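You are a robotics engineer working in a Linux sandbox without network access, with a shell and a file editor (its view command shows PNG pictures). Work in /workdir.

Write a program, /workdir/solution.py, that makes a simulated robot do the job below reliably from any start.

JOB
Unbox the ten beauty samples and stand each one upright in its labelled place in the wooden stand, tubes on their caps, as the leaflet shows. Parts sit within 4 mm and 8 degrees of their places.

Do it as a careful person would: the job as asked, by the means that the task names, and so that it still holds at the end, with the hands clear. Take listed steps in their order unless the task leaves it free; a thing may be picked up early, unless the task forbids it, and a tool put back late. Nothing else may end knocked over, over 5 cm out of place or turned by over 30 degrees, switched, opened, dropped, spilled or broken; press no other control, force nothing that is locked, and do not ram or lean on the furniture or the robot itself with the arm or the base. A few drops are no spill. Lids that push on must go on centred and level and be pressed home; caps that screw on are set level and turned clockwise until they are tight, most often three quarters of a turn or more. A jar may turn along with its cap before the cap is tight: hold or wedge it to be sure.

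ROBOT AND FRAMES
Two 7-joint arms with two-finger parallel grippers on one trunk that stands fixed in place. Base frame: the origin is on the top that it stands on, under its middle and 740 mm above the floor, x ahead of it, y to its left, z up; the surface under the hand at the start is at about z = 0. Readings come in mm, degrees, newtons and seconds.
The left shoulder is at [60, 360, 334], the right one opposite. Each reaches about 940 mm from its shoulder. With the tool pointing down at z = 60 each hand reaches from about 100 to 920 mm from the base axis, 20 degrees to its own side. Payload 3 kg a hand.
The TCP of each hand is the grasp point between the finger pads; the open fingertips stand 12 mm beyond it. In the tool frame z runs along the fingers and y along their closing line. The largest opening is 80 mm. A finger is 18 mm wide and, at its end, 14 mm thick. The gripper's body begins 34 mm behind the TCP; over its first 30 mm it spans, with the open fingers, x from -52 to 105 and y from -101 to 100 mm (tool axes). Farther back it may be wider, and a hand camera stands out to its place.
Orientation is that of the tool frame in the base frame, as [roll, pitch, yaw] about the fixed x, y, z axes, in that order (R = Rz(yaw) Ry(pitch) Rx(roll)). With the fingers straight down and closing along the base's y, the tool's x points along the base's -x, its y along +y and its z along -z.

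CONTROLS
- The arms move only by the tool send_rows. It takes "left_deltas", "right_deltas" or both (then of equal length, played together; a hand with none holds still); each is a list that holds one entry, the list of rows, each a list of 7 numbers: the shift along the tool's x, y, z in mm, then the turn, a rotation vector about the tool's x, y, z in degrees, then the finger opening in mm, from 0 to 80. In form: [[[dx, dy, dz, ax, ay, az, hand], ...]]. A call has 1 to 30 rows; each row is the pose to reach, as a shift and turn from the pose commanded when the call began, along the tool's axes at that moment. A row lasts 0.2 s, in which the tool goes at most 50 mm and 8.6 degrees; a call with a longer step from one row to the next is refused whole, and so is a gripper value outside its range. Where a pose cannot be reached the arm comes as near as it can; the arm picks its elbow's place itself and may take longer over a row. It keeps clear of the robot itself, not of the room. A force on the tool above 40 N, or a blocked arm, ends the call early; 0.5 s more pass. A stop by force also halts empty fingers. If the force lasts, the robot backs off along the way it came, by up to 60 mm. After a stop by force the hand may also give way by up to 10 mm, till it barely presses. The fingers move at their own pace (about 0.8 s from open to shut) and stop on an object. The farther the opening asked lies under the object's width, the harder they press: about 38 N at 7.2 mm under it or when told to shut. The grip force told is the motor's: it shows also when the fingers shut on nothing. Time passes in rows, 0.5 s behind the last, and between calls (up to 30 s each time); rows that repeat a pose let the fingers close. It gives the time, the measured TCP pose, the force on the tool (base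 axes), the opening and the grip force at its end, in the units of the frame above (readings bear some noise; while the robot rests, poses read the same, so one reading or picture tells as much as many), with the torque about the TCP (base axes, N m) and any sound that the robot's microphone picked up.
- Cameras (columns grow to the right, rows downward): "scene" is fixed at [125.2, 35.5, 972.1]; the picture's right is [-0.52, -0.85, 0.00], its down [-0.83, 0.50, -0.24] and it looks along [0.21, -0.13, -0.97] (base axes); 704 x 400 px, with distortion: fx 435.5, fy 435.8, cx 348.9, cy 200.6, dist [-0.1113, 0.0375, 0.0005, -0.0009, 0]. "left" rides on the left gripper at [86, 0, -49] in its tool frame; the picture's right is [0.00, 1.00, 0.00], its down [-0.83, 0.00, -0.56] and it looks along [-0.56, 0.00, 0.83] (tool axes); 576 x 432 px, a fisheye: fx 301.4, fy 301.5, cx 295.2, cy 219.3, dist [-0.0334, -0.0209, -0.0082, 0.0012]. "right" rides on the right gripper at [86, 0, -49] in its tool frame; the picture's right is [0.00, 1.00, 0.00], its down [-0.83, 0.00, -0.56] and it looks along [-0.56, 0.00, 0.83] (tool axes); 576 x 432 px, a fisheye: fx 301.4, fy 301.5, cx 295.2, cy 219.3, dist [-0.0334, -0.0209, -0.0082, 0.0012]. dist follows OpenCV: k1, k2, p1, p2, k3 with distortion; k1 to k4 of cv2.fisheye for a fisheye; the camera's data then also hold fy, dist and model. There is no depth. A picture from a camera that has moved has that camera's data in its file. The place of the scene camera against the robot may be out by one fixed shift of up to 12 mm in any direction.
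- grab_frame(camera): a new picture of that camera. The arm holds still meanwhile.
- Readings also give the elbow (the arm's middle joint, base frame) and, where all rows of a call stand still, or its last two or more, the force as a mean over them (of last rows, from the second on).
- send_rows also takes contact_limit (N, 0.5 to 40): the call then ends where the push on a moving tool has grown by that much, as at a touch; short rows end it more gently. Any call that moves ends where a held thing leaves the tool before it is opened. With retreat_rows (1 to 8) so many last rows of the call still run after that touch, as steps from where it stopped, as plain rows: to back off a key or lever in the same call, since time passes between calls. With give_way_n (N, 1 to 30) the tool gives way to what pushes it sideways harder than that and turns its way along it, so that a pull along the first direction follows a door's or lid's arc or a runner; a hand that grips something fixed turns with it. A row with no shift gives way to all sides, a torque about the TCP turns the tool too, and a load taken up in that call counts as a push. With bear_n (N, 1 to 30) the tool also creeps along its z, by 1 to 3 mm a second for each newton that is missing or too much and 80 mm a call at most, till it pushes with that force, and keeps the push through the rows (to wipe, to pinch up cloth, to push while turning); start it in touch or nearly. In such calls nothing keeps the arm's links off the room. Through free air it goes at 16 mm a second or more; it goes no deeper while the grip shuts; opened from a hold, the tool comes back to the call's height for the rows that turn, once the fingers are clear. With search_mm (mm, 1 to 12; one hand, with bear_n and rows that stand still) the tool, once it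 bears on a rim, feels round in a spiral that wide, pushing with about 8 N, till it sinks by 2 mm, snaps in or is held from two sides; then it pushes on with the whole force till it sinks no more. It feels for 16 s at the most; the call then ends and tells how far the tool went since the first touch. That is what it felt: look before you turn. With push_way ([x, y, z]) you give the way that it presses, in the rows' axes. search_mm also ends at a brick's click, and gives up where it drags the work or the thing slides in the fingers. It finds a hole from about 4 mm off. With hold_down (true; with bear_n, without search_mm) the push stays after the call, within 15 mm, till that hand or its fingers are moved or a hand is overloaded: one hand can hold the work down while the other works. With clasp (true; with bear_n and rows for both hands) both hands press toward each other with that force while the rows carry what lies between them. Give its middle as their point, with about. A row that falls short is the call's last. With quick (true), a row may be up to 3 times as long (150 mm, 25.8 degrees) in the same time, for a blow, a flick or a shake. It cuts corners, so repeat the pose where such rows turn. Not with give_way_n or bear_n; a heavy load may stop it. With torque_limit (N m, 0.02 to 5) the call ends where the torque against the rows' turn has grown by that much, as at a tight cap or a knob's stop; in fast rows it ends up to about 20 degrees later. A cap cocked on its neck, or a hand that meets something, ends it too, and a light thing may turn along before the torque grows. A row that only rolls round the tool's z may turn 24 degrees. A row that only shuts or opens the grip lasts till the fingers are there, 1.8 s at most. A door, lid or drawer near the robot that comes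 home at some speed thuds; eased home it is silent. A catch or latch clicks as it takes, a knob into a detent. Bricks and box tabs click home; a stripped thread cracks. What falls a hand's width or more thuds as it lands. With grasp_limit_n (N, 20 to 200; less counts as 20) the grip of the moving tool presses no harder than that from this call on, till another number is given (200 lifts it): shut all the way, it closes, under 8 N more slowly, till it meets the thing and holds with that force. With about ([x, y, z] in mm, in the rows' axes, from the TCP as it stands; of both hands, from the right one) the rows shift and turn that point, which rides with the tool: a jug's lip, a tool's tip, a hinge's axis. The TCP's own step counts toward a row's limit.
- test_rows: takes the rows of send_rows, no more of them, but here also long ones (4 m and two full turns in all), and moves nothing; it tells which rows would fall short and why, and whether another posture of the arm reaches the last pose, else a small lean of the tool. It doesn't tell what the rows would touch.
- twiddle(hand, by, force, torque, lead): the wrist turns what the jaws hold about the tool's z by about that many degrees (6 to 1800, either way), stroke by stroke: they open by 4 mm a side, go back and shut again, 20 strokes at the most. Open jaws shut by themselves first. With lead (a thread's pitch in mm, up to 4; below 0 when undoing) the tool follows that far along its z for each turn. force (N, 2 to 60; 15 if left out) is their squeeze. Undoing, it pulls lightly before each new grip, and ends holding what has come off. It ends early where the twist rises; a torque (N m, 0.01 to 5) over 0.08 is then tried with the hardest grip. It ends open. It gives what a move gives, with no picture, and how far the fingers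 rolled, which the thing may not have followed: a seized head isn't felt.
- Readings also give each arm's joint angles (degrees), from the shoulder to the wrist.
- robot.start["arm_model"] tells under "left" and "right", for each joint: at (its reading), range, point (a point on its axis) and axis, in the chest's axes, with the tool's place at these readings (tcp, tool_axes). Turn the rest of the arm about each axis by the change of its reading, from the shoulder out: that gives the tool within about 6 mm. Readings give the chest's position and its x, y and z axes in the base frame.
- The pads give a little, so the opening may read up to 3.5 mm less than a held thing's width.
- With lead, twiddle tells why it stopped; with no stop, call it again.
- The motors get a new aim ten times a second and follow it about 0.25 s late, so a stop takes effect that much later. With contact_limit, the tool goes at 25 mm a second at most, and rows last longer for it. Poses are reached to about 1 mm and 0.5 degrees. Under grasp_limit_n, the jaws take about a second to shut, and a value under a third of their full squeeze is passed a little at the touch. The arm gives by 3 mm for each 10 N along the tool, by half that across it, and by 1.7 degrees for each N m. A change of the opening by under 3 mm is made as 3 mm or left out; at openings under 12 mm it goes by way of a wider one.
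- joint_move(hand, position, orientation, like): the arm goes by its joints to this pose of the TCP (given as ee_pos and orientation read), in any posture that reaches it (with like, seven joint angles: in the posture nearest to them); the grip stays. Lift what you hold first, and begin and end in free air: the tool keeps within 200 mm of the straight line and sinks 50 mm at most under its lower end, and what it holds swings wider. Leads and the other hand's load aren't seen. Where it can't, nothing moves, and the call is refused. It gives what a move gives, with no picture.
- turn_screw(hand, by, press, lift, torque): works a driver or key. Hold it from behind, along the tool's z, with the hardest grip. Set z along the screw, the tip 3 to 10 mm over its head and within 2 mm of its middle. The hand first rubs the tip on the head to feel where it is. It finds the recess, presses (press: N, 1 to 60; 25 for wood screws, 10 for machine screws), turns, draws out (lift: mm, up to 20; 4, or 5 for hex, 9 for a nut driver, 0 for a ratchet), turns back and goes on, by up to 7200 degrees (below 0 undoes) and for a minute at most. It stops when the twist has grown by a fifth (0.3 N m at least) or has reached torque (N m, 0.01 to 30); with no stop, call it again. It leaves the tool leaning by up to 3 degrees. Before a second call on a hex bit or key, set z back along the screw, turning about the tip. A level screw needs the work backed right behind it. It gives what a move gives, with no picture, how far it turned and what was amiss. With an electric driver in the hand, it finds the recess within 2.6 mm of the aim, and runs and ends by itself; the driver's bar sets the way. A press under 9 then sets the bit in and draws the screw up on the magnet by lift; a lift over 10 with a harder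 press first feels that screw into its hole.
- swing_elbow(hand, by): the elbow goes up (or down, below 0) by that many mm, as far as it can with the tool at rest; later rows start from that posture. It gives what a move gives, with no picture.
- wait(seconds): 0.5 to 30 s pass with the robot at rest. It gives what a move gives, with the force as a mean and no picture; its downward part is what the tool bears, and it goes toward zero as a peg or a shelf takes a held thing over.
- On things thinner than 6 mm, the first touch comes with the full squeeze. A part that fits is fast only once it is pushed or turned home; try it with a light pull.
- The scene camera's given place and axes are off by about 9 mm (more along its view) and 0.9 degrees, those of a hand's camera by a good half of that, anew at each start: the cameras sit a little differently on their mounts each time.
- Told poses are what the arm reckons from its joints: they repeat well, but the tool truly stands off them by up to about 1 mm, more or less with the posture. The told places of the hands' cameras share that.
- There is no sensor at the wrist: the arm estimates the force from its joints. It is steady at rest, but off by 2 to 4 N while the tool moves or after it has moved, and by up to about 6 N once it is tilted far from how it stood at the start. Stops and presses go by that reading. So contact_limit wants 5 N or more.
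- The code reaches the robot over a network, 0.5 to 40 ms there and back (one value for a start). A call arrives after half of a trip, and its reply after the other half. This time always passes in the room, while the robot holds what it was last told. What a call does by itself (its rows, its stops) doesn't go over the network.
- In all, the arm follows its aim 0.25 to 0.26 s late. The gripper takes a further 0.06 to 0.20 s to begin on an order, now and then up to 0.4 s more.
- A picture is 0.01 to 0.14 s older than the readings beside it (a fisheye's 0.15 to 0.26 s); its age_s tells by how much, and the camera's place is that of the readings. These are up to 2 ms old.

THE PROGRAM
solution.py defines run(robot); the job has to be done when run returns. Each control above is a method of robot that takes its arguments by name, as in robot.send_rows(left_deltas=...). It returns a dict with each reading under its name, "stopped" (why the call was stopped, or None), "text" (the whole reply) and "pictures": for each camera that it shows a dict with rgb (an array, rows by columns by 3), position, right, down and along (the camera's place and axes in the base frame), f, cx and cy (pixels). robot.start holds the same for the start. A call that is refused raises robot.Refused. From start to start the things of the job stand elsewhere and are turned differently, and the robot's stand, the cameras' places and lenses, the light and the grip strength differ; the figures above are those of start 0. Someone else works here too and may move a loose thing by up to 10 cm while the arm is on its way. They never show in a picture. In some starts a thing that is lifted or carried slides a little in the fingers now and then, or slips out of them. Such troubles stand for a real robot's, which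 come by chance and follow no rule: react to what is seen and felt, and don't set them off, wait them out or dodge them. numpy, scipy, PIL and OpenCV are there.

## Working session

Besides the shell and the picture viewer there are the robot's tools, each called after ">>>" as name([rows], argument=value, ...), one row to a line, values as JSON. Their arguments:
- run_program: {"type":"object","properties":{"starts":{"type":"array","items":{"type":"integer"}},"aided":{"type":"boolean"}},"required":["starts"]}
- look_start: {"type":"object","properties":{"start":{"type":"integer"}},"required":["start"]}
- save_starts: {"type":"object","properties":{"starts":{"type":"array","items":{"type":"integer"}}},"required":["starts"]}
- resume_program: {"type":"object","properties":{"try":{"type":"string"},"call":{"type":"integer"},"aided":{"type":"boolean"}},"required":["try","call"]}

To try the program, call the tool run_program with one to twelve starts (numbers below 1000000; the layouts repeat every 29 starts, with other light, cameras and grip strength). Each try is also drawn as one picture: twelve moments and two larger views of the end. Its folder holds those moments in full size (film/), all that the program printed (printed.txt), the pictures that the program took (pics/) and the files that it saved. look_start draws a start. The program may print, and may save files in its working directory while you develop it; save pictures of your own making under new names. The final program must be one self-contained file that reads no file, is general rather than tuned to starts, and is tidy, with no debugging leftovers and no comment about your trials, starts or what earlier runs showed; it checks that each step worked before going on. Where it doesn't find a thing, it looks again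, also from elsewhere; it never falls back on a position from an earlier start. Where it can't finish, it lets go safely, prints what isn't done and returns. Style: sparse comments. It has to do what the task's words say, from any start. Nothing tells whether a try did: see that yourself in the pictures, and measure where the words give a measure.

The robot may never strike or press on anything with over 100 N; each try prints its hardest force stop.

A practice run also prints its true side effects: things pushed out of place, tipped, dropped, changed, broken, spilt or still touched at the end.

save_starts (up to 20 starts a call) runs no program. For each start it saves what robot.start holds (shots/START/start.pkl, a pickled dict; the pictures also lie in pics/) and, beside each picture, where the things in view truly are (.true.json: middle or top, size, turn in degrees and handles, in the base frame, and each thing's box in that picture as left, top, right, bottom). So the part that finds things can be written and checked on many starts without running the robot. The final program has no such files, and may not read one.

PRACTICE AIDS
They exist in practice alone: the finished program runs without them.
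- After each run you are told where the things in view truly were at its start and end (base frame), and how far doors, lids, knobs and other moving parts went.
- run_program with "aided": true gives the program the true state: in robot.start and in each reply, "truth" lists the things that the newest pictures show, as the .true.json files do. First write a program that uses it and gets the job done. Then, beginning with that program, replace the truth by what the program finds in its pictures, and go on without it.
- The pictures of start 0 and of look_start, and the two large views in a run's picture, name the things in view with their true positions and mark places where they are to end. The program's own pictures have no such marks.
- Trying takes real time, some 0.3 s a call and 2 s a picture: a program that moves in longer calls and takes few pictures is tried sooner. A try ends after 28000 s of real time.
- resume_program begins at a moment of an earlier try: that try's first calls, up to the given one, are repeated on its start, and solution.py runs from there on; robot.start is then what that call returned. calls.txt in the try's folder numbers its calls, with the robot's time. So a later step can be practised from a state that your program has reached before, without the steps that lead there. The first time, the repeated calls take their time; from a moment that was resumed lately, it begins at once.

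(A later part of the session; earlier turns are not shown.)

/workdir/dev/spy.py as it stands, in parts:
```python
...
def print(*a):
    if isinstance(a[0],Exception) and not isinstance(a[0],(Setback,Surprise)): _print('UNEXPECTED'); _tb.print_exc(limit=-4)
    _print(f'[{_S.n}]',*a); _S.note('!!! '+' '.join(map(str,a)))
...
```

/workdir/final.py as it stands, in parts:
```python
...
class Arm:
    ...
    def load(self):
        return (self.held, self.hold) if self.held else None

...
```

View /workdir/v/a.png

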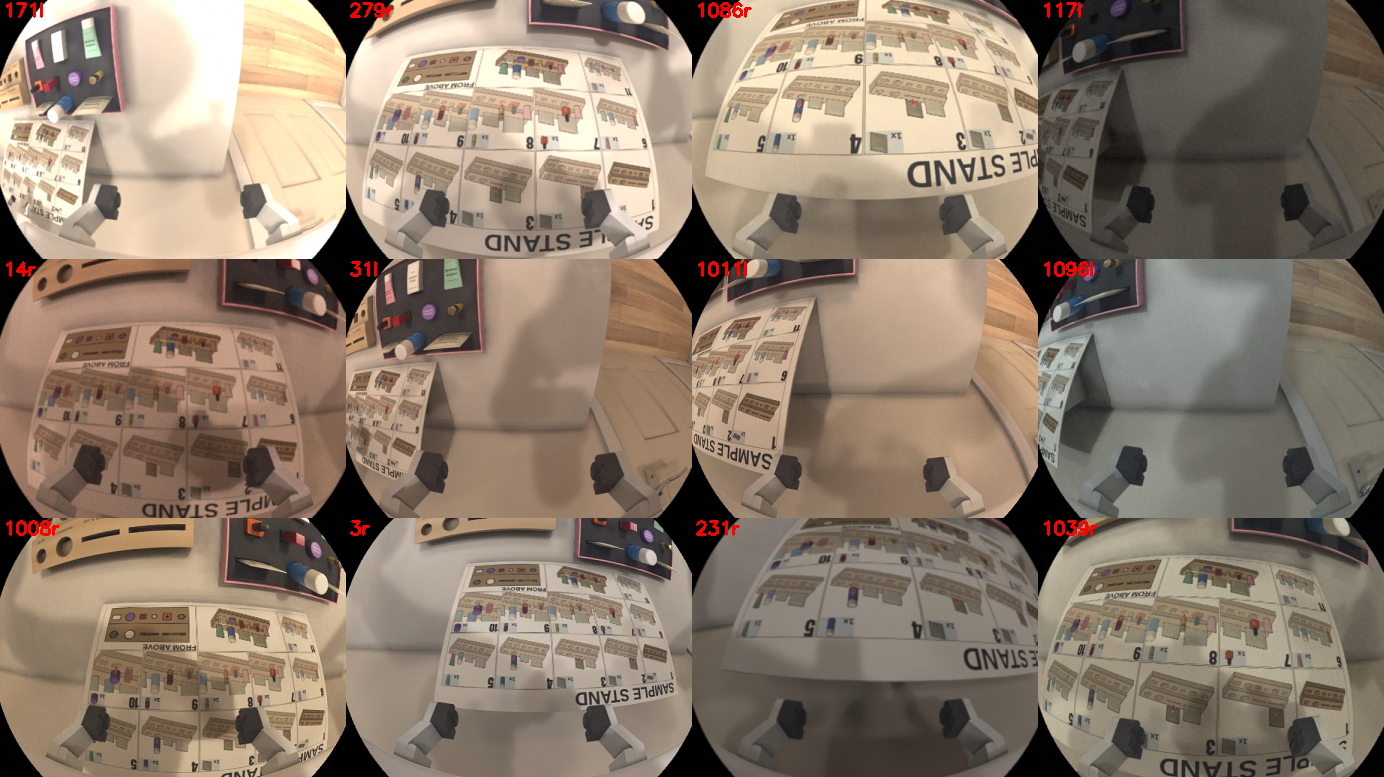

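>>> run_program(starts=[279,171,1086,117,14,1096,1008,3,1011], aided=true)

```text
start 279: the program ran to its end; ended at 624 s after 381 calls; force stops 0; side effects: none; picture: runs/033_start279/film.png
truly, at the start (base frame, mm): large taming cream sachet middle [446.0, 310.0, 54.0], turned -90.0 degrees; small taming cream sachet middle [446.0, 130.0, 44.0], turned -90.0 degrees; dry shampoo can middle [444.0, 217.0, 57.0], turned -90.0 degrees; mint mask tube middle [295.0, 315.0, 33.0], turned -90.0 degrees; mini hand cream tube middle [294.0, 137.0, 32.0], turned -90.0 degrees; square polish bottle middle [384.0, 125.0, 38.0], turned -90.0 degrees; scent vial middle [386.0, 325.0, 36.0], turned -90.0 degrees; square lipstick middle [384.0, 190.0, 39.0], turned -90.0 degrees; lip balm pot middle [384.0, 260.0, 23.0], turned -90.0 degrees; serum carton middle [293.0, 225.0, 34.0], turned -90.0 degrees; sample stand leaflet middle [619.0, 42.0, 133.0], turned -92.0 degrees; sample stand middle [356.0, -120.0, 23.0], turned -90.0 degrees; open july box middle [356.0, 225.0, 17.0], turned -90.0 degrees
truly, at the end (base frame, mm): large taming cream sachet middle [400.0, -21.0, 76.0], turned -90.0 degrees; small taming cream sachet middle [400.0, -107.0, 66.0], turned -90.0 degrees; dry shampoo can middle [403.0, -178.0, 79.0], turned -92.0 degrees; mint mask tube middle [402.0, -238.0, 74.0], turned -90.0 degrees; mini hand cream tube middle [325.0, 3.0, 51.0], turned -89.0 degrees; square polish bottle middle [326.0, -49.0, 42.0], turned -90.0 degrees; scent vial middle [325.0, -96.0, 40.0], turned -97.0 degrees; square lipstick middle [326.0, -138.0, 43.0], turned -90.0 degrees; lip balm pot middle [326.0, -186.0, 27.0], turned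 -86.0 degrees; serum carton middle [326.0, -242.0, 46.0], turned -90.0 degrees
[380] All ten samples stand in their places.
[380] real 647 cpu 120 pics 84 t 624.0 refused 1 MB 329

start 171: the program ran to its end; ended at 662 s after 402 calls; force stops 0; side effects: none; picture: runs/033_start171/film.png
truly, at the start (base frame, mm): large taming cream sachet middle [396.0, 310.0, 54.0], turned -90.0 degrees; small taming cream sachet middle [396.0, 130.0, 44.0], turned -90.0 degrees; dry shampoo can middle [394.0, 217.0, 57.0], turned -90.0 degrees; mint mask tube middle [245.0, 315.0, 33.0], turned -90.0 degrees; mini hand cream tube middle [244.0, 137.0, 32.0], turned -90.0 degrees; square polish bottle middle [334.0, 125.0, 38.0], turned -90.0 degrees; scent vial middle [336.0, 325.0, 36.0], turned -90.0 degrees; square lipstick middle [334.0, 190.0, 39.0], turned -90.0 degrees; lip balm pot middle [334.0, 260.0, 23.0], turned -90.0 degrees; serum carton middle [243.0, 225.0, 34.0], turned -90.0 degrees; sample stand leaflet middle [557.0, 60.0, 133.0], turned -92.0 degrees; open july box middle [306.0, 225.0, 17.0], turned -90.0 degrees; sample stand middle [306.0, -120.0, 23.0], turned -90.0 degrees
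truly, at the end (base frame, mm): large taming cream sachet middle [350.0, -21.0, 76.0], turned -90.0 degrees; small taming cream sachet middle [350.0, -108.0, 66.0], turned -90.0 degrees; dry shampoo can middle [352.0, -177.0, 79.0], turned -91.0 degrees; mint mask tube middle [352.0, -238.0, 74.0], turned -90.0 degrees; mini hand cream tube middle [276.0, 3.0, 51.0], turned -90.0 degrees; square polish bottle middle [275.0, -49.0, 42.0], turned -90.0 degrees; scent vial middle [276.0, -97.0, 40.0], turned -85.0 degrees; square lipstick middle [276.0, -138.0, 43.0], turned -89.0 degrees; lip balm pot middle [277.0, -187.0, 27.0], turned -90.0 degrees; serum carton middle [276.0, -242.0, 46.0], turned -90.0 degrees
[399] All ten samples stand in their places.
[399] real 688 cpu 132 pics 84 t 661.5 refused 3 MB 332

start 1086: the program ran to its end; ended at 679 s after 413 calls; force stops 0; side effects: none; picture: runs/033_start1086/film.png
truly, at the start (base frame, mm): large taming cream sachet middle [396.0, 210.0, 54.0], turned -90.0 degrees; small taming cream sachet middle [396.0, 30.0, 44.0], turned -90.0 degrees; dry shampoo can middle [394.0, 117.0, 57.0], turned -90.0 degrees; mint mask tube middle [245.0, 215.0, 33.0], turned -90.0 degrees; mini hand cream tube middle [244.0, 37.0, 32.0], turned -90.0 degrees; square polish bottle middle [334.0, 25.0, 38.0], turned -90.0 degrees; scent vial middle [336.0, 225.0, 36.0], turned -90.0 degrees; square lipstick middle [259.0, -34.0, 35.0], turned -155.0 degrees; lip balm pot middle [334.0, 160.0, 23.0], turned -90.0 degrees; serum carton middle [243.0, 125.0, 34.0], turned -90.0 degrees; sample stand leaflet middle [564.0, -77.0, 133.0], turned -88.0 degrees; open july box middle [306.0, 125.0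, 17.0], turned -90.0 degrees; sample stand middle [306.0, -220.0, 23.0], turned -90.0 degrees
truly, at the end (base frame, mm): large taming cream sachet middle [350.0, -122.0, 76.0], turned -89.0 degrees; small taming cream sachet middle [351.0, -209.0, 66.0], turned -90.0 degrees; dry shampoo can middle [353.0, -278.0, 79.0], turned -90.0 degrees; mint mask tube middle [352.0, -338.0, 74.0], turned -91.0 degrees; mini hand cream tube middle [275.0, -97.0, 51.0], turned -89.0 degrees; square polish bottle middle [276.0, -149.0, 42.0], turned -92.0 degrees; scent vial middle [276.0, -195.0, 40.0], turned -90.0 degrees; square lipstick middle [276.0, -238.0, 43.0], turned -180.0 degrees; lip balm pot middle [275.0, -287.0, 27.0], turned -86.0 degrees; serum carton middle [276.0, -342.0, 46.0], turned -90.0 degrees
[357] 357 rise<_rise2<take<_bring2 row 7 (right hand): the held thing left the tool; the comma 
[358] the serum carton left the fingers
[413] All ten samples stand in their places.
[413] real 755 cpu 153 pics 92 t 679.0 refused 0 MB 334

start 117: the program ran to its end; ended at 628 s after 384 calls; force stops 0; side effects: none; picture: runs/033_start117/film.png
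truly, at the start (base frame, mm): large taming cream sachet middle [396.0, 210.0, 54.0], turned -90.0 degrees; small taming cream sachet middle [396.0, 30.0, 44.0], turned -90.0 degrees; dry shampoo can middle [394.0, 117.0, 57.0], turned -90.0 degrees; mint mask tube middle [245.0, 215.0, 33.0], turned -90.0 degrees; mini hand cream tube middle [244.0, 37.0, 32.0], turned -90.0 degrees; square polish bottle middle [334.0, 25.0, 38.0], turned -90.0 degrees; scent vial middle [336.0, 225.0, 36.0], turned -90.0 degrees; square lipstick middle [272.0, -40.0, 35.0], turned -21.0 degrees; lip balm pot middle [334.0, 160.0, 23.0], turned -90.0 degrees; serum carton middle [243.0, 125.0, 34.0], turned -90.0 degrees; sample stand leaflet middle [560.0, -70.0, 133.0], turned -88.0 degrees; sample stand middle [306.0, -220.0, 23.0], turned -90.0 degrees; open july box middle [306.0, 125.0, 17.0], turned -90.0 degrees
truly, at the end (base frame, mm): large taming cream sachet middle [350.0, -122.0, 76.0], turned -90.0 degrees; small taming cream sachet middle [351.0, -209.0, 66.0], turned -90.0 degrees; dry shampoo can middle [353.0, -278.0, 79.0], turned -89.0 degrees; mint mask tube middle [352.0, -338.0, 74.0], turned -90.0 degrees; mini hand cream tube middle [276.0, -97.0, 51.0], turned -89.0 degrees; square polish bottle middle [276.0, -150.0, 42.0], turned -90.0 degrees; scent vial middle [276.0, -196.0, 40.0], turned -91.0 degrees; square lipstick middle [277.0, -238.0, 43.0], turned 0.0 degrees; lip balm pot middle [276.0, -286.0, 27.0], turned -89.0 degrees; serum carton middle [276.0, -342.0, 46.0], turned -90.0 degrees
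[384] All ten samples stand in their places.
[384] real 686 cpu 137 pics 86 t 628.3 refused 0 MB 337

start 14: the program ran to its end; ended at 812 s after 485 calls; force stops 0; side effects: none; picture: runs/033_start14/film.png
truly, at the start (base frame, mm): large taming cream sachet middle [396.0, 260.0, 54.0], turned -90.0 degrees; small taming cream sachet middle [396.0, 80.0, 44.0], turned -90.0 degrees; dry shampoo can middle [394.0, 167.0, 57.0], turned -90.0 degrees; mint mask tube middle [245.0, 265.0, 33.0], turned -90.0 degrees; mini hand cream tube middle [244.0, 87.0, 32.0], turned -90.0 degrees; square polish bottle middle [283.0, 8.0, 34.0], turned 122.0 degrees; scent vial middle [336.0, 275.0, 36.0], turned -90.0 degrees; square lipstick middle [334.0, 140.0, 39.0], turned -90.0 degrees; lip balm pot middle [334.0, 210.0, 23.0], turned -90.0 degrees; serum carton middle [244.0, 175.0, 34.0], turned -90.0 degrees; sample stand leaflet middle [568.0, -67.0, 133.0], turned -91.0 degrees; sample stand middle [306.0, -170.0, 23.0], turned -90.0 degrees; open july box middle [306.0, 175.0, 17.0], turned -90.0 degrees
truly, at the end (base frame, mm): large taming cream sachet middle [350.0, -72.0, 76.0], turned -90.0 degrees; small taming cream sachet middle [351.0, -157.0, 66.0], turned -90.0 degrees; dry shampoo can middle [352.0, -227.0, 79.0], turned -88.0 degrees; mint mask tube middle [353.0, -288.0, 74.0], turned -90.0 degrees; mini hand cream tube middle [276.0, -47.0, 51.0], turned -90.0 degrees; square polish bottle middle [277.0, -99.0, 42.0], turned 90.0 degrees; scent vial middle [275.0, -146.0, 40.0], turned 122.0 degrees; square lipstick middle [276.0, -188.0, 43.0], turned -90.0 degrees; lip balm pot middle [276.0, -237.0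, 27.0], turned -95.0 degrees; serum carton middle [276.0, -292.0, 46.0], turned -90.0 degrees
[344] 344 go<put<_bring2  {'right hand out of reach, approached as far as the arm can': 'row 2 (
[344] the right hand stopped short
[409] the fingers missed the serum carton
[476] All ten samples stand in their places.
[476] real 828 cpu 191 pics 99 t 812.2 refused 9 MB 515

start 1096: the program ran to its end; ended at 600 s after 380 calls; force stops 0; side effects: none; picture: runs/033_start1096/film.png
truly, at the start (base frame, mm): large taming cream sachet middle [446.0, 210.0, 54.0], turned -90.0 degrees; small taming cream sachet middle [446.0, 30.0, 44.0], turned -90.0 degrees; dry shampoo can middle [444.0, 117.0, 57.0], turned -90.0 degrees; mint mask tube middle [295.0, 215.0, 33.0], turned -90.0 degrees; mini hand cream tube middle [294.0, 37.0, 32.0], turned -90.0 degrees; square polish bottle middle [384.0, 25.0, 38.0], turned -90.0 degrees; scent vial middle [386.0, 225.0, 36.0], turned -90.0 degrees; square lipstick middle [384.0, 90.0, 39.0], turned -90.0 degrees; lip balm pot middle [384.0, 160.0, 23.0], turned -90.0 degrees; serum carton middle [293.0, 125.0, 34.0], turned -90.0 degrees; sample stand leaflet middle [616.0, -89.0, 133.0], turned -92.0 degrees; sample stand middle [356.0, -220.0, 23.0], turned -90.0 degrees; open july box middle [356.0, 125.0, 17.0], turned -90.0 degrees
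truly, at the end (base frame, mm): large taming cream sachet middle [401.0, -121.0, 76.0], turned -90.0 degrees; small taming cream sachet middle [401.0, -207.0, 66.0], turned -90.0 degrees; dry shampoo can middle [402.0, -277.0, 79.0], turned -94.0 degrees; mint mask tube middle [402.0, -338.0, 74.0], turned -90.0 degrees; mini hand cream tube middle [326.0, -96.0, 51.0], turned -90.0 degrees; square polish bottle middle [326.0, -149.0, 42.0], turned -91.0 degrees; scent vial middle [325.0, -196.0, 40.0], turned -89.0 degrees; square lipstick middle [326.0, -238.0, 43.0], turned -90.0 degrees; lip balm pot middle [326.0, -287.0, 27.0], turned -89.0 degrees; serum carton middle [326.0, -343.0, 46.0], turned -90.0 degrees
[380] All ten samples stand in their places.
[380] real 634 cpu 118 pics 84 t 600.0 refused 0 MB 328

start 1008: the program ran to its end; ended at 679 s after 399 calls; force stops 0; side effects: none; picture: runs/033_start1008/film.png
truly, at the start (base frame, mm): large taming cream sachet middle [396.0, 160.0, 54.0], turned -90.0 degrees; small taming cream sachet middle [396.0, -20.0, 44.0], turned -90.0 degrees; dry shampoo can middle [394.0, 67.0, 57.0], turned -90.0 degrees; mint mask tube middle [245.0, 165.0, 33.0], turned -90.0 degrees; mini hand cream tube middle [244.0, -13.0, 32.0], turned -90.0 degrees; square polish bottle middle [334.0, -25.0, 38.0], turned -90.0 degrees; scent vial middle [336.0, 175.0, 36.0], turned -90.0 degrees; square lipstick middle [334.0, 40.0, 39.0], turned -90.0 degrees; lip balm pot middle [334.0, 110.0, 23.0], turned -90.0 degrees; serum carton middle [243.0, 75.0, 34.0], turned -90.0 degrees; sample stand leaflet middle [577.0, -72.0, 133.0], turned -90.0 degrees; sample stand middle [306.0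, -270.0, 23.0], turned -90.0 degrees; open july box middle [306.0, 75.0, 17.0], turned -90.0 degrees
truly, at the end (base frame, mm): large taming cream sachet middle [350.0, -172.0, 76.0], turned -90.0 degrees; small taming cream sachet middle [351.0, -257.0, 66.0], turned -90.0 degrees; dry shampoo can middle [351.0, -328.0, 79.0], turned -91.0 degrees; mint mask tube middle [353.0, -388.0, 74.0], turned -90.0 degrees; mini hand cream tube middle [276.0, -147.0, 51.0], turned -89.0 degrees; square polish bottle middle [276.0, -199.0, 42.0], turned -91.0 degrees; scent vial middle [276.0, -246.0, 40.0], turned -90.0 degrees; square lipstick middle [276.0, -288.0, 43.0], turned -90.0 degrees; lip balm pot middle [276.0, -336.0, 27.0], turned -91.0 degrees; serum carton middle [276.0, -392.0, 46.0], turned -90.0 degrees
[399] All ten samples stand in their places.
[399] real 728 cpu 151 pics 89 t 679.0 refused 0 MB 367

start 3: the program ran to its end; ended at 601 s after 379 calls; force stops 0; side effects: none; picture: runs/033_start3/film.png
truly, at the start (base frame, mm): large taming cream sachet middle [446.0, 160.0, 54.0], turned -90.0 degrees; small taming cream sachet middle [446.0, -20.0, 44.0], turned -90.0 degrees; dry shampoo can middle [444.0, 67.0, 57.0], turned -90.0 degrees; mint mask tube middle [295.0, 165.0, 33.0], turned -90.0 degrees; mini hand cream tube middle [294.0, -13.0, 32.0], turned -90.0 degrees; square polish bottle middle [384.0, -25.0, 38.0], turned -90.0 degrees; scent vial middle [386.0, 175.0, 36.0], turned -90.0 degrees; square lipstick middle [384.0, 40.0, 39.0], turned -90.0 degrees; lip balm pot middle [384.0, 110.0, 23.0], turned -90.0 degrees; serum carton middle [293.0, 75.0, 34.0], turned -90.0 degrees; sample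 stand leaflet middle [600.0, -97.0, 133.0], turned -90.0 degrees; sample stand middle [356.0, -270.0, 23.0], turned -90.0 degrees; open july box middle [356.0, 75.0, 17.0], turned -90.0 degrees
truly, at the end (base frame, mm): large taming cream sachet middle [401.0, -171.0, 76.0], turned -90.0 degrees; small taming cream sachet middle [400.0, -258.0, 66.0], turned -90.0 degrees; dry shampoo can middle [402.0, -328.0, 79.0], turned -90.0 degrees; mint mask tube middle [402.0, -388.0, 74.0], turned -91.0 degrees; mini hand cream tube middle [326.0, -147.0, 51.0], turned -90.0 degrees; square polish bottle middle [326.0, -199.0, 42.0], turned -89.0 degrees; scent vial middle [325.0, -246.0, 40.0], turned -91.0 degrees; square lipstick middle [326.0, -288.0, 43.0], turned -90.0 degrees; lip balm pot middle [327.0, -337.0, 27.0], turned -92.0 degrees; serum carton middle [326.0, -393.0, 46.0], turned -90.0 degrees
[379] All ten samples stand in their places.
[379] real 651 cpu 122 pics 85 t 600.9 refused 0 MB 332

start 1011: the program ran to its end; ended at 812 s after 456 calls; force stops 0; side effects: none; picture: runs/033_start1011/film.png
truly, at the start (base frame, mm): large taming cream sachet middle [396.0, 110.0, 54.0], turned -90.0 degrees; small taming cream sachet middle [396.0, -70.0, 44.0], turned -90.0 degrees; dry shampoo can middle [394.0, 17.0, 57.0], turned -90.0 degrees; mint mask tube middle [245.0, 115.0, 33.0], turned -90.0 degrees; mini hand cream tube middle [244.0, -63.0, 32.0], turned -90.0 degrees; square polish bottle middle [334.0, -75.0, 38.0], turned -90.0 degrees; scent vial middle [336.0, 125.0, 36.0], turned -90.0 degrees; square lipstick middle [321.0, -139.0, 35.0], turned -148.0 degrees; lip balm pot middle [334.0,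 60.0, 23.0], turned -90.0 degrees; serum carton middle [243.0, 25.0, 34.0], turned -90.0 degrees; sample stand leaflet middle [574.0, -113.0, 133.0], turned -88.0 degrees; open july box middle [306.0, 25.0, 17.0], turned -90.0 degrees
truly, at the end (base frame, mm): large taming cream sachet middle [350.0, -223.0, 76.0], turned -90.0 degrees; small taming cream sachet middle [351.0, -309.0, 66.0], turned -90.0 degrees; dry shampoo can middle [352.0, -377.0, 79.0], turned -89.0 degrees; mint mask tube middle [352.0, -438.0, 74.0], turned -91.0 degrees; mini hand cream tube middle [276.0, -197.0, 51.0], turned -89.0 degrees; square polish bottle middle [276.0, -249.0, 42.0], turned -90.0 degrees; scent vial middle [276.0, -296.0, 40.0], turned -87.0 degrees; square lipstick middle [276.0, -338.0, 43.0], turned -180.0 degrees; lip balm pot middle [276.0, -387.0, 27.0], turned -88.0 degrees; serum carton middle [277.0, -443.0, 46.0], turned -90.0 degrees
[319] 319 go<put<_bring2  {'left hand out of reach, approached as far as the arm can': "row 5 (r
[319] the left hand stopped short
[373] no room for the right arm
[428] 428 feel_for_hole<insert<_insert<put<_bring2  {'the right tool went since the first touch': [0.4, -1.0, -1.1]}
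[451] All ten samples stand in their places.
[451] real 823 cpu 170 pics 91 t 812.4 refused 5 MB 333
```

```bash
cd /workdir && sh dev/tr.sh 033_start14 322 352 '' 170 | grep -v "review" | grep -v "search<" | head -48; grep -E "^34[0-4] " runs/033_start14/trace.txt | cut -c1-420; cat src/b_things.py | sed -n 1,200p
```

```text
322 t538.8 join l _travel<arrange<take<_bring2 p[456.4 292.6 273.2]  op24.2 
323 t541.2 join l _travel<arrange<take<_bring2 p[312. 721.1 364.5]  op24.2 
324 t544.0 join r _travel<arrange<take<_bring2 p[573.8 -428.2 332.6]  op31.5 
325 t546.7 join r _travel<arrange<take<_bring2 p[500.5 33.3 292.3]  op31.5 
326 t548.1 join r _travel<arrange<take<_bring2 p[332.6 210.4 207.1]  op31.5 
329 t551.5 send r go<take<_bring2 p[333.2 210.8 115.5]  op43.5 
 fit sight<take<_bring2 lip balm v1 e0.99 c0.93 s0.00 n108 at[333.8 210.6 21.3] err[-0.2 0.6 -1.7] tilt0/0
332 t553.6 send r go<take<_bring2 p[334.2 210.3 84.5]  op43.5 
333 t556.1 send r close_on<take<_bring2 p[334.3 211. 44.4]  op43.5 
334 t557.5 send r grip<close_on<take<_bring2 p[334.1 211.2 44.5]  op32.4 
335 t559.8 send r rise<_rise2<take<_bring2 p[333.5 210.9 207.2]  op32.4 
 fit m_hold<take<_bring2 lip balm v1 e0.96 c0.70 s0.01 n180 at[332.8 210.7 183.9] err[-0.2 0.7 -1.1] tilt0/0
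 == plan_put lip balm -> r[35.1 -11.9 42. -0.1 -0.6] drop 8 0.0s
 REFUSED _travel<arrange<put<_bring2 right [-18. -9. 50. 159. -96. -21. 75.] it found no way there; nothing moved
338 t563.0 join r swing<_travel<arrange<put<_bring2 p[397.8 101.2 244.2]  op32.4 
 REFUSED swing<_travel<arrange<put<_bring2 right [-18. -9. 50. 159. -96. -21. 75.] it found no way there; nothing moved
339 t564.3 join r swing<swing<_travel<arrange<put<_bring2 p[363. 31.6 224.5]  op32.4 
340 t565.9 join r swing<swing<_travel<arrange<put<_bring2 p[291.5 -59.3 180.7]  op32.2 
341 t567.2 join r _travel<arrange<put<_bring2 p[275.8 -237.2 145.1]  op32.2 
 fit m_stand<align<put stand v1 e0.90 c0.82 s0.00 n495 at[306. -168.9 21.5] err[0. 1.1 -1.5] tilt0/0
 fit m_hold<align<put lip balm v1 e0.85 c0.59 s0.00 n179 at[274.8 -237.8 121.3] err[0.8 0.2 -1.7] tilt3/3
344 t569.4 send r go<put<_bring2 p[276.5 -237.2 114.2]  op32.2 {'right hand out of reach, approached as far as the arm can': 'row 2 (row 2: joint 4 at its end (1 is at th
!!! 344 go<put<_bring2 {'right hand out of reach, approached as far as the arm can': 'row 2 (
!!! the right hand stopped short
345 t571.0 send r rise<_rise2<_bring2 p[276. -236.2 148.1]  op32.2 
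 == plan_put lip balm -> None 0.2s
 == plan_meeting right -> None 13.6s
 == plan_rest right -> r[34.6 -14.7 43. -0.1 -0.5] drop 0 2.0s
346 t584.1 join r _travel<arrange<set_down<_bring2 p[295. -126.9 156.]  op32.2 
 REFUSED _travel<arrange<set_down<_bring2 right [-8. -87. 25. 161. -122. -22. 11.] it found no way there; nothing moved
347 t586.4 join r swing<_travel<arrange<set_down<_bring2 p[361.7 -154.7 315.2]  op32.2 
 REFUSED swing<_travel<arrange<set_down<_bring2 right [-8. -87. 25. 161. -122. -22. 11.] it found no way there; nothing moved
348 t587.7 join r swing<swing<_travel<arrange<set_down<_bring2 p[345.5 -157.1 413.2]  op32.2 
 REFUSED swing<swing<_travel<arrange<set_down<_bring2 right [-8. -87. 25. 161. -122. -22. 11.] it found no way there; nothing moved
349 t588.6 join r swing<swing<swing<_travel<arrange<set_down<_bring2 p[324.7 -157.3 460.4]  op32.2 
350 t589.6 join r swing<swing<swing<_travel<arrange<set_down<_bring2 p[295.3 -158.6 503.1]  op32.2 
 REFUSED _travel<arrange<set_down<_bring2 right [30. -31. 14. 107. -102. 9. 10.] it found no way there; nothing moved
351 t591.1 join r swing<_travel<arrange<set_down<_bring2 p[289.1 -35.4 705.9]  op32.2 
352 t592.6 join r swing<_travel<arrange<set_down<_bring2 p[340.9 48.8 849.3]  op32.2 
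340 t565.9 join r swing<swing<swing<travel<_travel<arrange<trying<put<_bring2 p[291.5 -59.3 180.7] q[-16  -8  48 159 -98 -20  77] F[-1.0, 2.3, 0.6] op32.2  
341 t567.2 join r swing<travel<_travel<arrange<trying<put<_bring2 p[ 275.8 -237.2  145.1] q[ -42  -22   51  168 -122  -26  101] F[-0.6, 1.2, 0.7] op32.2  
342 t568.0 send r set_fingers<snap<align<put<_bring2 p[ 276.  -236.8  145.3] q[ -41  -22   51  168 -122  -26  101] F[-0.3, 1.2, 0.9] op32.2  
343 PIC 73 r snap<align<put<_bring2
344 t569.4 send r go<put<_bring2 p[ 276.5 -237.2  114.2] q[ -21  -10   25  174 -107  -12   78] F[-0.1, -0.2, 0.8] op32.2  {'right hand out of reach, approached as far as the arm can': 'row 2 (row 2: joint 4 at its end (1 is at the shoulder); short by 19.0 mm and 1.0 degrees)'}


# ---------------------------------------------------------------- the things
# A thing's frame is at the middle of its foot, with z up and its label facing -x.

Hole = namedtuple('Hole', 'x y top depth width round')
HOLE_DEPTH = 20
BOX_TOP, FOAM_TOP, POCKET_FLOOR = 34, 24, 4
SACHET_LEAN = pose((1.3, 0, 0), rot(Y, 2.5))
ANY_WAY, BOTH_WAYS, BY_FACES = range(0, 360, 5), (0, 90, 180, 270), (90, 270)


class Thing:
    """symmetry: the turn about z that leaves its shape alone; marks: (colour, edges, directions away from it)."""

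    def __init__(self, name, hulls, symmetry=360, marks=()):
        self.name, self.hulls, self.symmetry, self.marks = name, hulls, symmetry, marks
        self.pose = self.last_pose = None
        self.corners = np.vstack([hull.corners for hull in hulls])
        self.girth = 2 * np.ptp(self.corners, axis=0).sum()
        self.length = self.corners[:, Z].max()
        self.rests = [pose()]
        self.colour = next((hull.colour for hull in hulls if hull.colour not in ('white', 'gold')), 'white')
        self.coloured = [hull for hull in hulls if hull.colour == self.colour]

    def solids(self):
        return [] if self.pose is None else placed(self.pose, self.hulls)

    def middle(self, at):
        return carry(at, [self.length / 2 * UP])[..., 0, :]

    def twins(self, at):
        """The poses in which it fills the same space."""
        return at[None]

    def forget(self):
        if self.pose is not None:
            self.pose, self.last_pose = None, self.pose


class Sample(Thing):
    """packed: its pose in the box; ways, heights: where the fingers can hold it from above."""

    def __init__(self, name, hulls, hole, packed, symmetry, ways, heights):
        super().__init__(name, hulls, symmetry)
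        self.hole, self.packed, self.ways, self.heights = hole, packed, ways, heights
        self.skin = np.vstack([hull.skin(4)[0] for hull in hulls])
        self.thin = self.corners[:, X].max() < 5
        self.seat = pose((hole.x, hole.y, hole.top - HOLE_DEPTH)) @ (SACHET_LEAN if self.thin else pose())
        turns = [pose(), spun(Y, max(90, tilt_of(packed)))]
        if symmetry == 180 and not self.thin:
            turns.append(spun(Y, 90) @ spun(Z, 90))
        if symmetry == 10 or len(hulls) == 1:
            turns.append(spun(Y, 180))
        self.foot_hold = 11 if len(hulls) > 1 and not self.thin else 26
        self.soft = 'carton' in name or self.thin
        self.reversible = len({hull.colour for hull in hulls}) == 1
        self.rests = [raised(turn, -carry(turn, self.corners)[:, Z].min()) for turn in turns]
        self.flips = [end @ spun(Z, turn) for end in (pose(), pose(self.length * UP, rot(X, 180))) for turn in (0, 180)]
        self.printed = np.array([1, 1 if self.thin or hole.round else -1, -1, -1])
        self.ink = 3.0 * self.printed
        self.done = self.tried = False
        self.failures = Counter()

    def twins(self, at):
        ends = self.flips[:1 + 2 * self.reversible:2]
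        return np.array([at @ end @ spun(Z, turn) for end in ends for turn in range(0, 360, self.symmetry)])

    def heading(self):
        """Points on the print that marks its top, and their normal; printed tells which flips of it bear print."""
        if self.hole.round:
            return grid(range(-10, 11, 2), range(-10, 11, 2), [self.length]), UP
        depth, width, length = self.corners.max(0)
        return grid([-depth], np.linspace(-0.55, 0.55, 20) * width, np.linspace(0.77, 0.88, 6) * length), -np.eye(3)[X]


def solids_of(things):
    return [solid for thing in things for solid in thing.solids()]


def sachet(width, thickness, length):
    pillow = [(0.05, 0.15), (0.2, 0.68), (0.35, 0.95), (0.5, 1), (0.65, 0.95), (0.8, 0.68), (0.95, 0.15)]
    return [block((-0.4, 0.4), (-width / 2, width / 2), (0, length), 'cream'),
            lofted('cream', circle(12), *[(z * length, t * thickness / 2, width / 2 - 4) for z, t in pillow])]


def tube(colour, diameter, cap, width, length):
    radius = diameter / 2
    belly = np.array([(cap, radius, radius), (length, 0.5, width / 2)]).T @ (0.68, 0.32) + (0, 0.2, 0.45)
    return [barrel('white', 0.5, cap, diameter),
            lofted(colour, circle(24), (cap, radius, radius), belly, (length, 0.5, width / 2))]


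def make_samples():
    def pocket(x, y):
        return pose((x, y, POCKET_FLOOR))

    def lying(x, y, z, tilt):
        return pose((x, y, z), rot(Y, tilt))

    return [
        Sample('large sachet', sachet(75, 8, 100), Hole(45, 98.5, 46, 9.6, 80, False),
               pocket(90, 85), 180, BY_FACES, (88, 92, 96)),
        Sample('small sachet', sachet(60, 6, 80), Hole(45, 12, 46, 8.6, 65, False),
               pocket(90, -95), 180, BY_FACES, (70, 74, 78)),
        Sample('shampoo can', [barrel('blue', 1, 76, 35.2), barrel('white', 76, 106, 34.6)],
               Hole(46.4, -58.4, 46, 38, 38, True), pocket(88, -8), 10, ANY_WAY, (92, 98)),
        Sample('mask tube', tube('mint', 27.2, 21.5, 41.2, 95), Hole(46.5, -118.7, 46, 30, 30, True),
               lying(-108, 90, 40.5, 99), 180, BOTH_WAYS, (76, 82, 88)),
        Sample('hand cream', tube('pink', 22.2, 20, 33.3, 85), Hole(-30, 123.5, 28, 25, 25, True),
               lying(-104, -88, 38.5, 99), 180, BOTH_WAYS, (68, 74, 80)),
        Sample('nail polish', [lofted('orange', ROUNDED_SQUARE, (0, 14, 14), (34, 14, 14), (36, 13, 13)),
                               barrel('black', 36, 68, 15.2, 13.8)],
               Hole(-30, 71.1, 28, 31, 31, False), pocket(28, -100), 90, ANY_WAY, (58, 62, 66)),
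        Sample('scent vial', [barrel('yellow', 0, 44, 17.2), barrel('gold', 44, 64, 16)],
               Hole(-30, 24, 28, 20, 20, True), pocket(30, 100), 10, ANY_WAY, (56, 60, 64)),
        Sample('lipstick', [block((-10, 10), (-10, 10), (0, 28), 'gold'), block((-10, 10), (-10, 10), (28, 70), 'red')],
               Hole(-30, -18.1, 28, 23, 23, False), pocket(28, -35), 90, BOTH_WAYS, (60, 64, 68, 71)),
        Sample('lip balm', [lofted('purple', circle(24), (0, 16, 16), (1, 17, 17), (36.8, 17, 17), (38, 15.8, 15.8))],
               Hole(-30, -67.4, 28, 37, 37, True), pocket(28, 35), 10, ANY_WAY, (36, 39, 42)),
        Sample('serum carton', [block((-10, 10), (-15.8, 15.8), (0, 75), 'white')],
               Hole(-30, -122.6, 28, 23, 35, False), lying(-100.5, 0, 34, 90), 180, BOTH_WAYS, (62, 67, 72)),
    ]


def rim(hole):
    shape = circle(32) if hole.round else SQUARE
    corners = np.c_[shape * (hole.depth / 2, hole.width / 2) + (hole.x, hole.y), np.full(len(shape), hole.top)]
    edges = np.stack([corners, np.roll(corners, -1, 0)], 1)
    return 'wood', edges, unit(np.cross(UP, edges[:, 1] - edges[:, 0]))


STAND = [block((-75, 0), (-150, 150), (0, 28), 'wood'), block((0, 75), (-150, 150), (0, 46), 'wood')]
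BOX = ([block((-125, 125), (-142, 142), (0, FOAM_TOP), 'dark')]
       + [block((x - 1.5, x + 1.5), (-145, 145), (0, BOX_TOP), 'rose') for x in (-126.5, 126.5)]
       + [block((-128, 128), (y - 1.5, y + 1.5), (0, BOX_TOP), 'rose') for y in (-143.5, 143.5)])
FOAM_SPOTS = grid([-55], (-70, -35, 0, 35, 70), [FOAM_TOP])
LEAFLET_WIDTH, LEAFLET_LEAN = 420, 27
LEAFLET = [block((0, 180), (-235, 235), (0, 300))]
WALL = [block((0, 300), (-1500, 1500), (0, 1500))]
ROOM = placed(pose(), [block((-300, 1500), (-1500, 1500), (-100, 0)),
                       block((-150, 55), (-50, 65), (0, 200)), block((-300, 10), (-30, 45), (200, 700))])
ARM_BASE = barrel(None, 0, 130, 200)
TOPMOST = 135
UNEXPLORED = placed(pose(), [block((100, 800), (-900, 900), (0, TOPMOST))])
FAR_SIDE = placed(pose(), [block((480, 800), (-900, 900), (0, 270)), block((670, 970), (-1500, 1500), (0, 1500))])
```

```bash
cd /workdir && grep -E "==|!!!" runs/033_start14/trace.txt | tail -22 | cut -c1-150; echo; sh dev/tr.sh 033_start1011 300 376 '==|!!!|REFUSED|go<put' 200; grep -E "^31[6-9] " runs/033_start1011/trace.txt | cut -c1-330; cat src/f_moves.py
```

```text
  == plan_take lipstick -> l[ 0  0 68  0  0] 0.2s
  == plan_put lipstick -> l[359.8   1.   67.    0.   -0.2] drop 4 0.0s
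  == insert left -> True 1.2s
  == plan_take lip balm -> r[ 35 -12  42   0   0] 25.4s
  == plan_put lip balm -> r[ 35.1 -11.9  42.   -0.1  -0.6] drop 8 0.0s
!!! 344 go<put<_bring2  {'right hand out of reach, approached as far as the arm can': 'row 2 (
!!! the right hand stopped short
  == plan_put lip balm -> None 0.2s
  == plan_meeting right -> None 13.6s
  == plan_rest right -> r[ 34.6 -14.7  43.   -0.1  -0.5] drop 0 2.0s
  == plan_take lip balm -> l[30  0 42  0  0] 7.3s
  == plan_put lip balm -> l[29.8  0.5 40.6  0.  -0.2] drop 4 0.1s
  == insert left -> True 1.1s
  == plan_take serum carton -> r[  0 -90  26   6   0] 4.8s
!!! the fingers missed the serum carton
  == plan_take serum carton -> r[  0 -90  26   5   0] 3.9s
  == plan_put serum carton -> None 0.0s
  == plan_meeting right -> [ 0 12 62  0  0] 1.6s
  == plan_put serum carton -> l[ 0. 12. 62. -0.  0.] drop 0 0.0s
  == insert left -> True 1.6s
!!! All ten samples stand in their places.
!!! real 828 cpu 191 pics 99 t 812.2 refused 9 MB 515

 == plan_put lipstick -> l[0.6 -9.4 66.6 -0.2 -1.5] drop 11 0.1s
 REFUSED _travel<arrange<put<_bring2 left [70. 37. 6. 80. -14. 61. 82.] it found no way there; nothing moved
 REFUSED swing<_travel<arrange<put<_bring2 left [70. 37. 6. 80. -14. 61. 82.] it found no way there; nothing moved
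 REFUSED swing<swing<_travel<arrange<put<_bring2 left [70. 37. 6. 80. -14. 61. 82.] it found no way there; nothing moved
 REFUSED swing<swing<swing<_travel<arrange<put left [70. 37. 6. 80. -14. 61. 82.] it found no way there; nothing moved
316 t542.4 send l go<put<_bring2 p[276. -337.9 119.8]  op19.4 
319 t545.1 send l go<put<_bring2 p[277. -338. 103.4]  op19.4 {'left hand out of reach, approached as far as the arm can': "row 5 (row 5: the arm would meet the robot's body; short by 5.0 mm and 0.0 de
!!! 319 go<put<_bring2 {'left hand out of reach, approached as far as the arm can': "row 5 (r
!!! the left hand stopped short
 == plan_put lipstick -> l[271.2 -9.4 66.5 -0.3 -1.7] drop 11 0.2s
334 t578.4 send l go<put<_bring2 p[275.7 -338.9 118.4]  op19.4 
337 t581.2 send l go<put<_bring2 p[276.1 -339.6 97.8]  op19.4 
 == insert left -> True 1.1s
 == plan_take lip balm -> l[30 0 42 0 0] 9.0s
 == plan_put lip balm -> l[30.6 0. 41.8 -0. -0.2] drop 8 0.3s
365 t632.2 send l go<put<_bring2 p[275.3 -386.2 95.1]  op32.6 
368 t635.3 send l go<put<_bring2 p[276.1 -386.1 73.3]  op32.6 
 == insert left -> True 1.1s
 == plan_take serum carton -> l[0 -100 26 7 0] 3.9s
!!! no room for the right arm
 == plan_take serum carton -> l[180 100 26 7 0] 4.9s
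316 t542.4 send l go<put<_bring2 p[ 276.  -337.9  119.8] q[ 45  55  41  81 -50  61 102] F[0.7, -0.3, -0.1] op19.4  
317 t543.1 send l set_fingers<snap<align<put<_bring2 p[ 276.1 -337.9  120. ] q[ 45  55  41  81 -50  61 102] F[0.6, -0.4, -0.1] op19.4  
318 PIC 69 l snap<align<put<_bring2
319 t545.1 send l go<put<_bring2 p[ 277.  -338.   103.4] q[ 45  56  41  81 -51  59 102] F[-0.4, -1.9, -0.4] op19.4  {'left hand out of reach, approached as far as the arm can': "row 5 (row 5: the arm would meet the robot's body; short by 5.0 mm and 0.0 degrees)"}


# ---------------------------------------------------------------- getting about

def hops(arm, start, goal):
    """Splits a line in joint space so that the tool keeps near a straight line in each piece."""
    places = np.array([arm.tool_at(joints)[:3, 3] for joints in np.linspace(start, goal, 9)])
    stray = size(places - np.linspace(places[0], places[-1], 9)).max()
    if stray < 120 and places[:, Z].min() > min(places[0, Z], places[-1, Z]) - 30:
        return [goal]
    return hops(arm, start, (start + goal) / 2) + hops(arm, (start + goal) / 2, goal)


class Mover(Planner):
    def check_grip(self, arm):
        if sample := arm.held:
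            sample.pose = arm.tool @ inverse(arm.hold)
            if arm.opening < (1.6 if arm.gentle else 0.4):
                arm.held = None
                sample.forget()
                raise Surprise(f'the {sample.name} left the fingers')

    def travel(self, arm, goal):
        for attempt in range(4):
            if abs(arm.joints - goal).max() < 4 and size(arm.tool[:3, 3] - arm.tool_at(goal)[:3, 3]) < 4:
                return
            path = [arm.joints] + self.route(arm, goal, direct=attempt == 0)
            arrived = all(arm.swing(joints) for pair in zip(path, path[1:]) for joints in hops(arm, *pair))
            self.check_grip(arm)
            if arrived:
                return
        raise Setback(f'the {arm.name} arm did not get there')

    def arrange(self, arm, goal, other_goal):
        """Brings the other arm to its posture and then this one, by way of parking where they cross."""
        other = self.other(arm)
        across = arm.side * arm.tool[Y, 3] < 0 and self.gap_between(other, other.joints, arm.joints, hands=False) < 40
        crossing = across or self.gap_between(other, other_goal, arm.joints, other.load()) < 40
        for parked_first in ([], [arm], [other, arm])[int(crossing):]:
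            try:
                for each in parked_first:
                    self.travel(each, self.parked[each][0])
                self.travel(other, other_goal)
                return self.travel(arm, goal)
            except Setback as setback:
                failure = setback
        raise failure

    def go(self, arm, goal, **how):
        if any(sample.pose is None for sample in self.samples):
            how.setdefault('contact_limit', 10)
        reached = arm.glide(goal, **how)
        self.check_grip(arm)
        if not reached:
            raise Setback(f'the {arm.name} hand stopped short')

    def rise(self, arm):
        """Lifts the hand and its load straight up, gently at first, as far toward a safe height as it goes."""
        lowest = arm.balls(arm.joints, arm.opening, arm.load())[0][:, Z].min()
        for rise in np.arange(SAFE_HEIGHT - lowest, 5, -20):
            goal = raised(arm.aim, rise)
            if len(arm.postures(goal)):
                clear = raised(arm.aim, min(rise, 25))
                arm.rows(arm.line(arm.aim, clear, 7) + arm.line(clear, goal, 30))
                break
        self.check_grip(arm)
```

```bash
cd /workdir && cat dev/lay.py; (timeout 560 dev/py dev/mock.py "range(0,15)" > /tmp/o1 2>&1 & timeout 560 dev/py dev/mock.py "range(15,29)" > /tmp/o2 2>&1; wait); cat /tmp/o1 /tmp/o2 | grep -E "layout|balm|vial|lipstick|polish|can|NO" | sed 's/  */ /g' | cut -c1-200
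```

```text
import json,glob,numpy as np
def layout(s):
    T={}
    for c in('scene','left','right'):
        for t in json.load(open(f'/workdir/shots/{s}/pics/000_{c}.true.json'))['things']: T[t['name']]=t
    return T
if __name__=='__main__':
  import pickle
  for s in range(29):
    T=layout(s); g=lambda k:[t for n,t in T.items() if k in n]
    b=g('july'); st=[t for n,t in T.items() if n=='sample stand']; l=g('leaflet')
    f=lambda a:(a[0]['centre'][:2],a[0]['yaw']) if a else None
    loose=[(n.split()[-1],t['centre'],t['yaw'],t['tilt']) for n,t in T.items() if t['foot_top_z'][0]<2 and 'stand' not in n and 'july' not in n]
    S=pickle.load(open(f'shots/{s}/start.pkl','rb'))
    print(s,len(T),'box',f(b),'st',f(st),'leaf',f(l),loose,np.round(S['left_ee_pos']),np.round(S['right_ee_pos']))
layout 0 [ 356. -270.]
 lip balm 7.1s take l(330, 0, 42, 0) gap 10.0 arms 346 [ 37 -12 1 153 0 39 8] put l(330, 0, 42, 0) gap 2.2 arms 75 turn 0 drop 0 [63 44 9 72 -7 64 42]
layout 1 [ 306. -220.]
 lip balm 6.7s take l(330, 0, 42, 0) gap 10.0 arms 366 [ 25 -26 13 165 8 40 0] put l(330, 0, 42, 0) gap 2.2 arms 52 turn 0 drop 0 [ 58 32 16 94 -10 56 48]
layout 2 [ 356. -220.]
 lip balm 6.9s take l(330, 0, 42, 0) gap 10.0 arms 379 [ 27 -17 5 158 2 39 0] put l(330, 0, 42, 0) gap 2.2 arms 80 turn 0 drop 0 [57 34 13 89 -9 58 42]
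layout 3 [ 356. -270.]
 lip balm 7.1s take l(330, 0, 42, 0) gap 10.0 arms 346 [ 37 -12 1 153 0 39 8] put l(330, 0, 42, 0) gap 2.2 arms 75 turn 0 drop 0 [63 44 9 72 -7 64 42]
layout 4 [ 356. -170.]
layout 5 [ 306. -220.]
 lip balm 7.1s take l(330, 0, 42, 0) gap 10.0 arms 366 [ 25 -25 13 165 8 40 0] put l(330, 0, 42, 0) gap 2.2 arms 52 turn 0 drop 0 [ 58 32 16 94 -10 56 48]
layout 6 [ 306. -220.]
 lip balm 7.1s take l(330, 0, 42, 0) gap 10.0 arms 366 [ 25 -26 13 165 9 40 0] put l(330, 0, 42, 0) gap 2.2 arms 52 turn 0 drop 0 [ 58 32 16 94 -10 56 48]
layout 7 [ 356. -220.]
 lip balm 7.5s take l(330, 0, 42, 0) gap 10.0 arms 379 [ 27 -17 5 158 2 39 0] put l(330, 0, 42, 0) gap 2.2 arms 80 turn 0 drop 0 [57 34 13 89 -9 58 42]
layout 8 [ 356. -220.]
 lip balm 7.1s take l(330, 0, 42, 0) gap 10.0 arms 368 [ 27 -17 5 158 2 39 0] put l(330, 0, 42, 0) gap 2.2 arms 80 turn 0 drop 0 [57 34 13 89 -9 58 42]
layout 9 [ 356. -220.]
 lip balm 7.2s take l(330, 0, 42, 0) gap 10.0 arms 379 [ 27 -17 5 158 2 39 0] put l(330, 0, 42, 0) gap 2.2 arms 80 turn 0 drop 0 [57 34 13 89 -9 58 42]
layout 10 [ 356. -220.]
 lip balm 7.5s take l(330, 0, 42, 0) gap 10.0 arms 379 [ 27 -17 5 158 2 39 0] put l(330, 0, 42, 0) gap 2.2 arms 80 turn 0 drop 0 [57 34 13 89 -9 58 42]
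layout 11 [ 356. -220.]
 lip balm 7.5s take l(330, 0, 42, 0) gap 10.0 arms 379 [ 27 -17 5 158 2 39 0] put l(330, 0, 42, 0) gap 2.2 arms 80 turn 0 drop 0 [57 34 13 89 -9 58 42]
layout 12 [ 356. -220.]
 lip balm 8.3s take l(330, 0, 42, 0) gap 10.0 arms 379 [ 27 -17 5 158 2 39 0] put l(330, 0, 42, 0) gap 2.2 arms 80 turn 0 drop 0 [57 34 13 89 -9 58 42]
layout 13 [ 306. -220.]
 lip balm 7.6s take l(330, 0, 42, 0) gap 10.0 arms 352 [ 25 -26 13 165 9 40 0] put l(330, 0, 42, 0) gap 2.2 arms 52 turn 0 drop 0 [ 58 32 16 94 -10 56 48]
layout 14 [ 306. -170.]
 scent vial 4.6s take l(150, -12, 56, 0) gap 20.5 arms 512 [ 72 -50 -57 161 -42 73 -158] put l(330, -12, 56, 0) gap 8.2 arms 76 turn 180 drop 0 [ 55 6 13 132 -16 34 50]
 lip balm 7.9s take l(330, 0, 42, 0) gap 10.0 arms 463 [-86 76 109 163 -68 82 48] put l(330, 0, 42, 0) gap 2.2 arms 75 turn 0 drop 0 [ 56 23 15 107 -8 51 45]
layout 15 [ 306. -320.]
 lip balm 7.0s take l(330, 0, 42, 0) gap 10.0 arms 303 [ 47 -12 0 153 0 39 18] put l(330, 0, 42, 0) gap 2.2 arms 36 turn 0 drop 0 [72 52 3 57 -3 71 45]
layout 16 [ 356. -220.]
 lip balm 6.7s take l(330, 0, 42, 0) gap 10.0 arms 379 [ 27 -17 5 158 2 39 0] put l(330, 0, 42, 0) gap 2.2 arms 80 turn 0 drop 0 [57 34 13 89 -9 58 42]
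layout 17 [ 306. -220.]
 lip balm 7.0s take l(330, 0, 42, 0) gap 10.0 arms 352 [ 25 -25 13 165 8 40 0] put l(330, 0, 42, 0) gap 2.2 arms 52 turn 0 drop 0 [ 58 32 16 94 -10 56 48]
layout 18 [ 356. -120.]
layout 19 [ 306. -270.]
 lip balm 8.2s take l(330, 0, 42, 0) gap 10.0 arms 341 [ 43 -19 0 160 0 39 12] put l(330, 0, 42, 0) gap 2.2 arms 37 turn 0 drop 0 [64 40 13 79 -9 62 48]
layout 20 [ 356. -170.]
layout 21 [ 356. -220.]
 lip balm 6.8s take l(330, 0, 42, 0) gap 10.0 arms 379 [ 27 -17 5 158 2 39 0] put l(330, 0, 42, 0) gap 2.2 arms 80 turn 0 drop 0 [57 34 13 89 -9 58 42]
layout 22 [ 306. -270.]
 lip balm 7.3s take l(330, 0, 42, 0) gap 10.0 arms 341 [ 43 -19 0 160 0 39 12] put l(330, 0, 42, 0) gap 2.2 arms 37 turn 0 drop 0 [64 40 13 79 -9 62 48]
layout 23 [ 356. -220.]
 lip balm 7.8s take l(330, 0, 42, 0) gap 10.0 arms 379 [ 27 -17 5 158 2 39 0] put l(330, 0, 42, 0) gap 2.2 arms 80 turn 0 drop 0 [57 34 13 89 -9 58 42]
layout 24 [ 356. -120.]
layout 25 [ 306. -320.]
 lip balm 6.9s take l(330, 0, 42, 0) gap 10.0 arms 303 [ 47 -12 0 153 0 39 18] put l(330, 0, 42, 0) gap 2.2 arms 36 turn 0 drop 0 [72 52 3 57 -3 71 45]
layout 26 [ 306. -120.]
layout 27 [ 306. -170.]
 lip balm 8.2s take l(330, 0, 42, 0) gap 10.0 arms 463 [-86 76 109 163 -68 82 48] put l(330, 0, 42, 0) gap 2.2 arms 75 turn 0 drop 0 [ 56 23 15 107 -8 51 45]
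layout 28 [ 306. -120.]
```

```bash
cd /workdir && for d in runs/0[12]*_start* runs/033*; do n=${d##*start}; m=$((n%29)); if [ -f $d/trace.txt ] && { [ $m = 14 ] || [ $m = 27 ]; }; then echo $d $m $(grep -E "plan_take lip balm" $d/trace.txt | head -1| cut -c25-70); fi; done; echo; grep -h "out of reach" runs/02[2-9]*/trace.txt runs/03*/trace.txt | grep -v '!!!' | sed 's/ F\[.*approached as far as the arm can//' | cut -c1-250 | tail -20; dev/py -c "
import pickle;S=pickle.load(open('shots/0/start.pkl','rb'));print(S['arm_model']['left']['range'])"
```

```text
runs/012_start27 27
runs/013_start56 27
runs/015_start56 27 -> l[340 24 42 0 0] 10.6s
runs/018_start130 14 -> l[330 0 36 0 0] 23.1s
runs/021_start217 14 -> l[330 0 42 0 0] 69.8s
runs/021_start230 27 -> l[330 0 42 0 0] 42.8s
runs/023_start246 14
runs/026_start275 14 -> l[330 0 42 0 0] 14.4s
runs/033_start14 14 -> r[ 35 -12 42 0 0] 25.4s

115 t214.3 send r go<set_down<_bring2 p[522.  251.1 125.6] q[ 72  81 -30  27 -16  90 109]': 'row 4 (row 4: the arm is stretched; short by 7.0 mm and 0.0 degrees)'}
457 t709.2 send r go<put<_bring2 p[ 275.7 -236.1   91.8] q[  -7    0   19  165 -136   -6  113]': 'row 2 (row 2: joint 7 at its end (1 is at the shoulder); short by 5.0 mm and 0.0 degrees)'}
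319 t545.1 send l go<put<_bring2 p[ 277.  -338.   103.4] q[ 45  56  41  81 -51  59 102]': "row 5 (row 5: the arm would meet the robot's body; short by 5.0 mm and 0.0 degrees)"}
344 t569.4 send r go<put<_bring2 p[ 276.5 -237.2  114.2] q[ -21  -10   25  174 -107  -12   78]': 'row 2 (row 2: joint 4 at its end (1 is at the shoulder); short by 19.0 mm and 1.0 degrees)'}
[[-164.0, 164.0], [-99.0, 99.0], [-164.0, 164.0], [6.0, 174.0], [-164.0, 164.0], [-33.0, 179.0], [-209.0, 119.0]]
```

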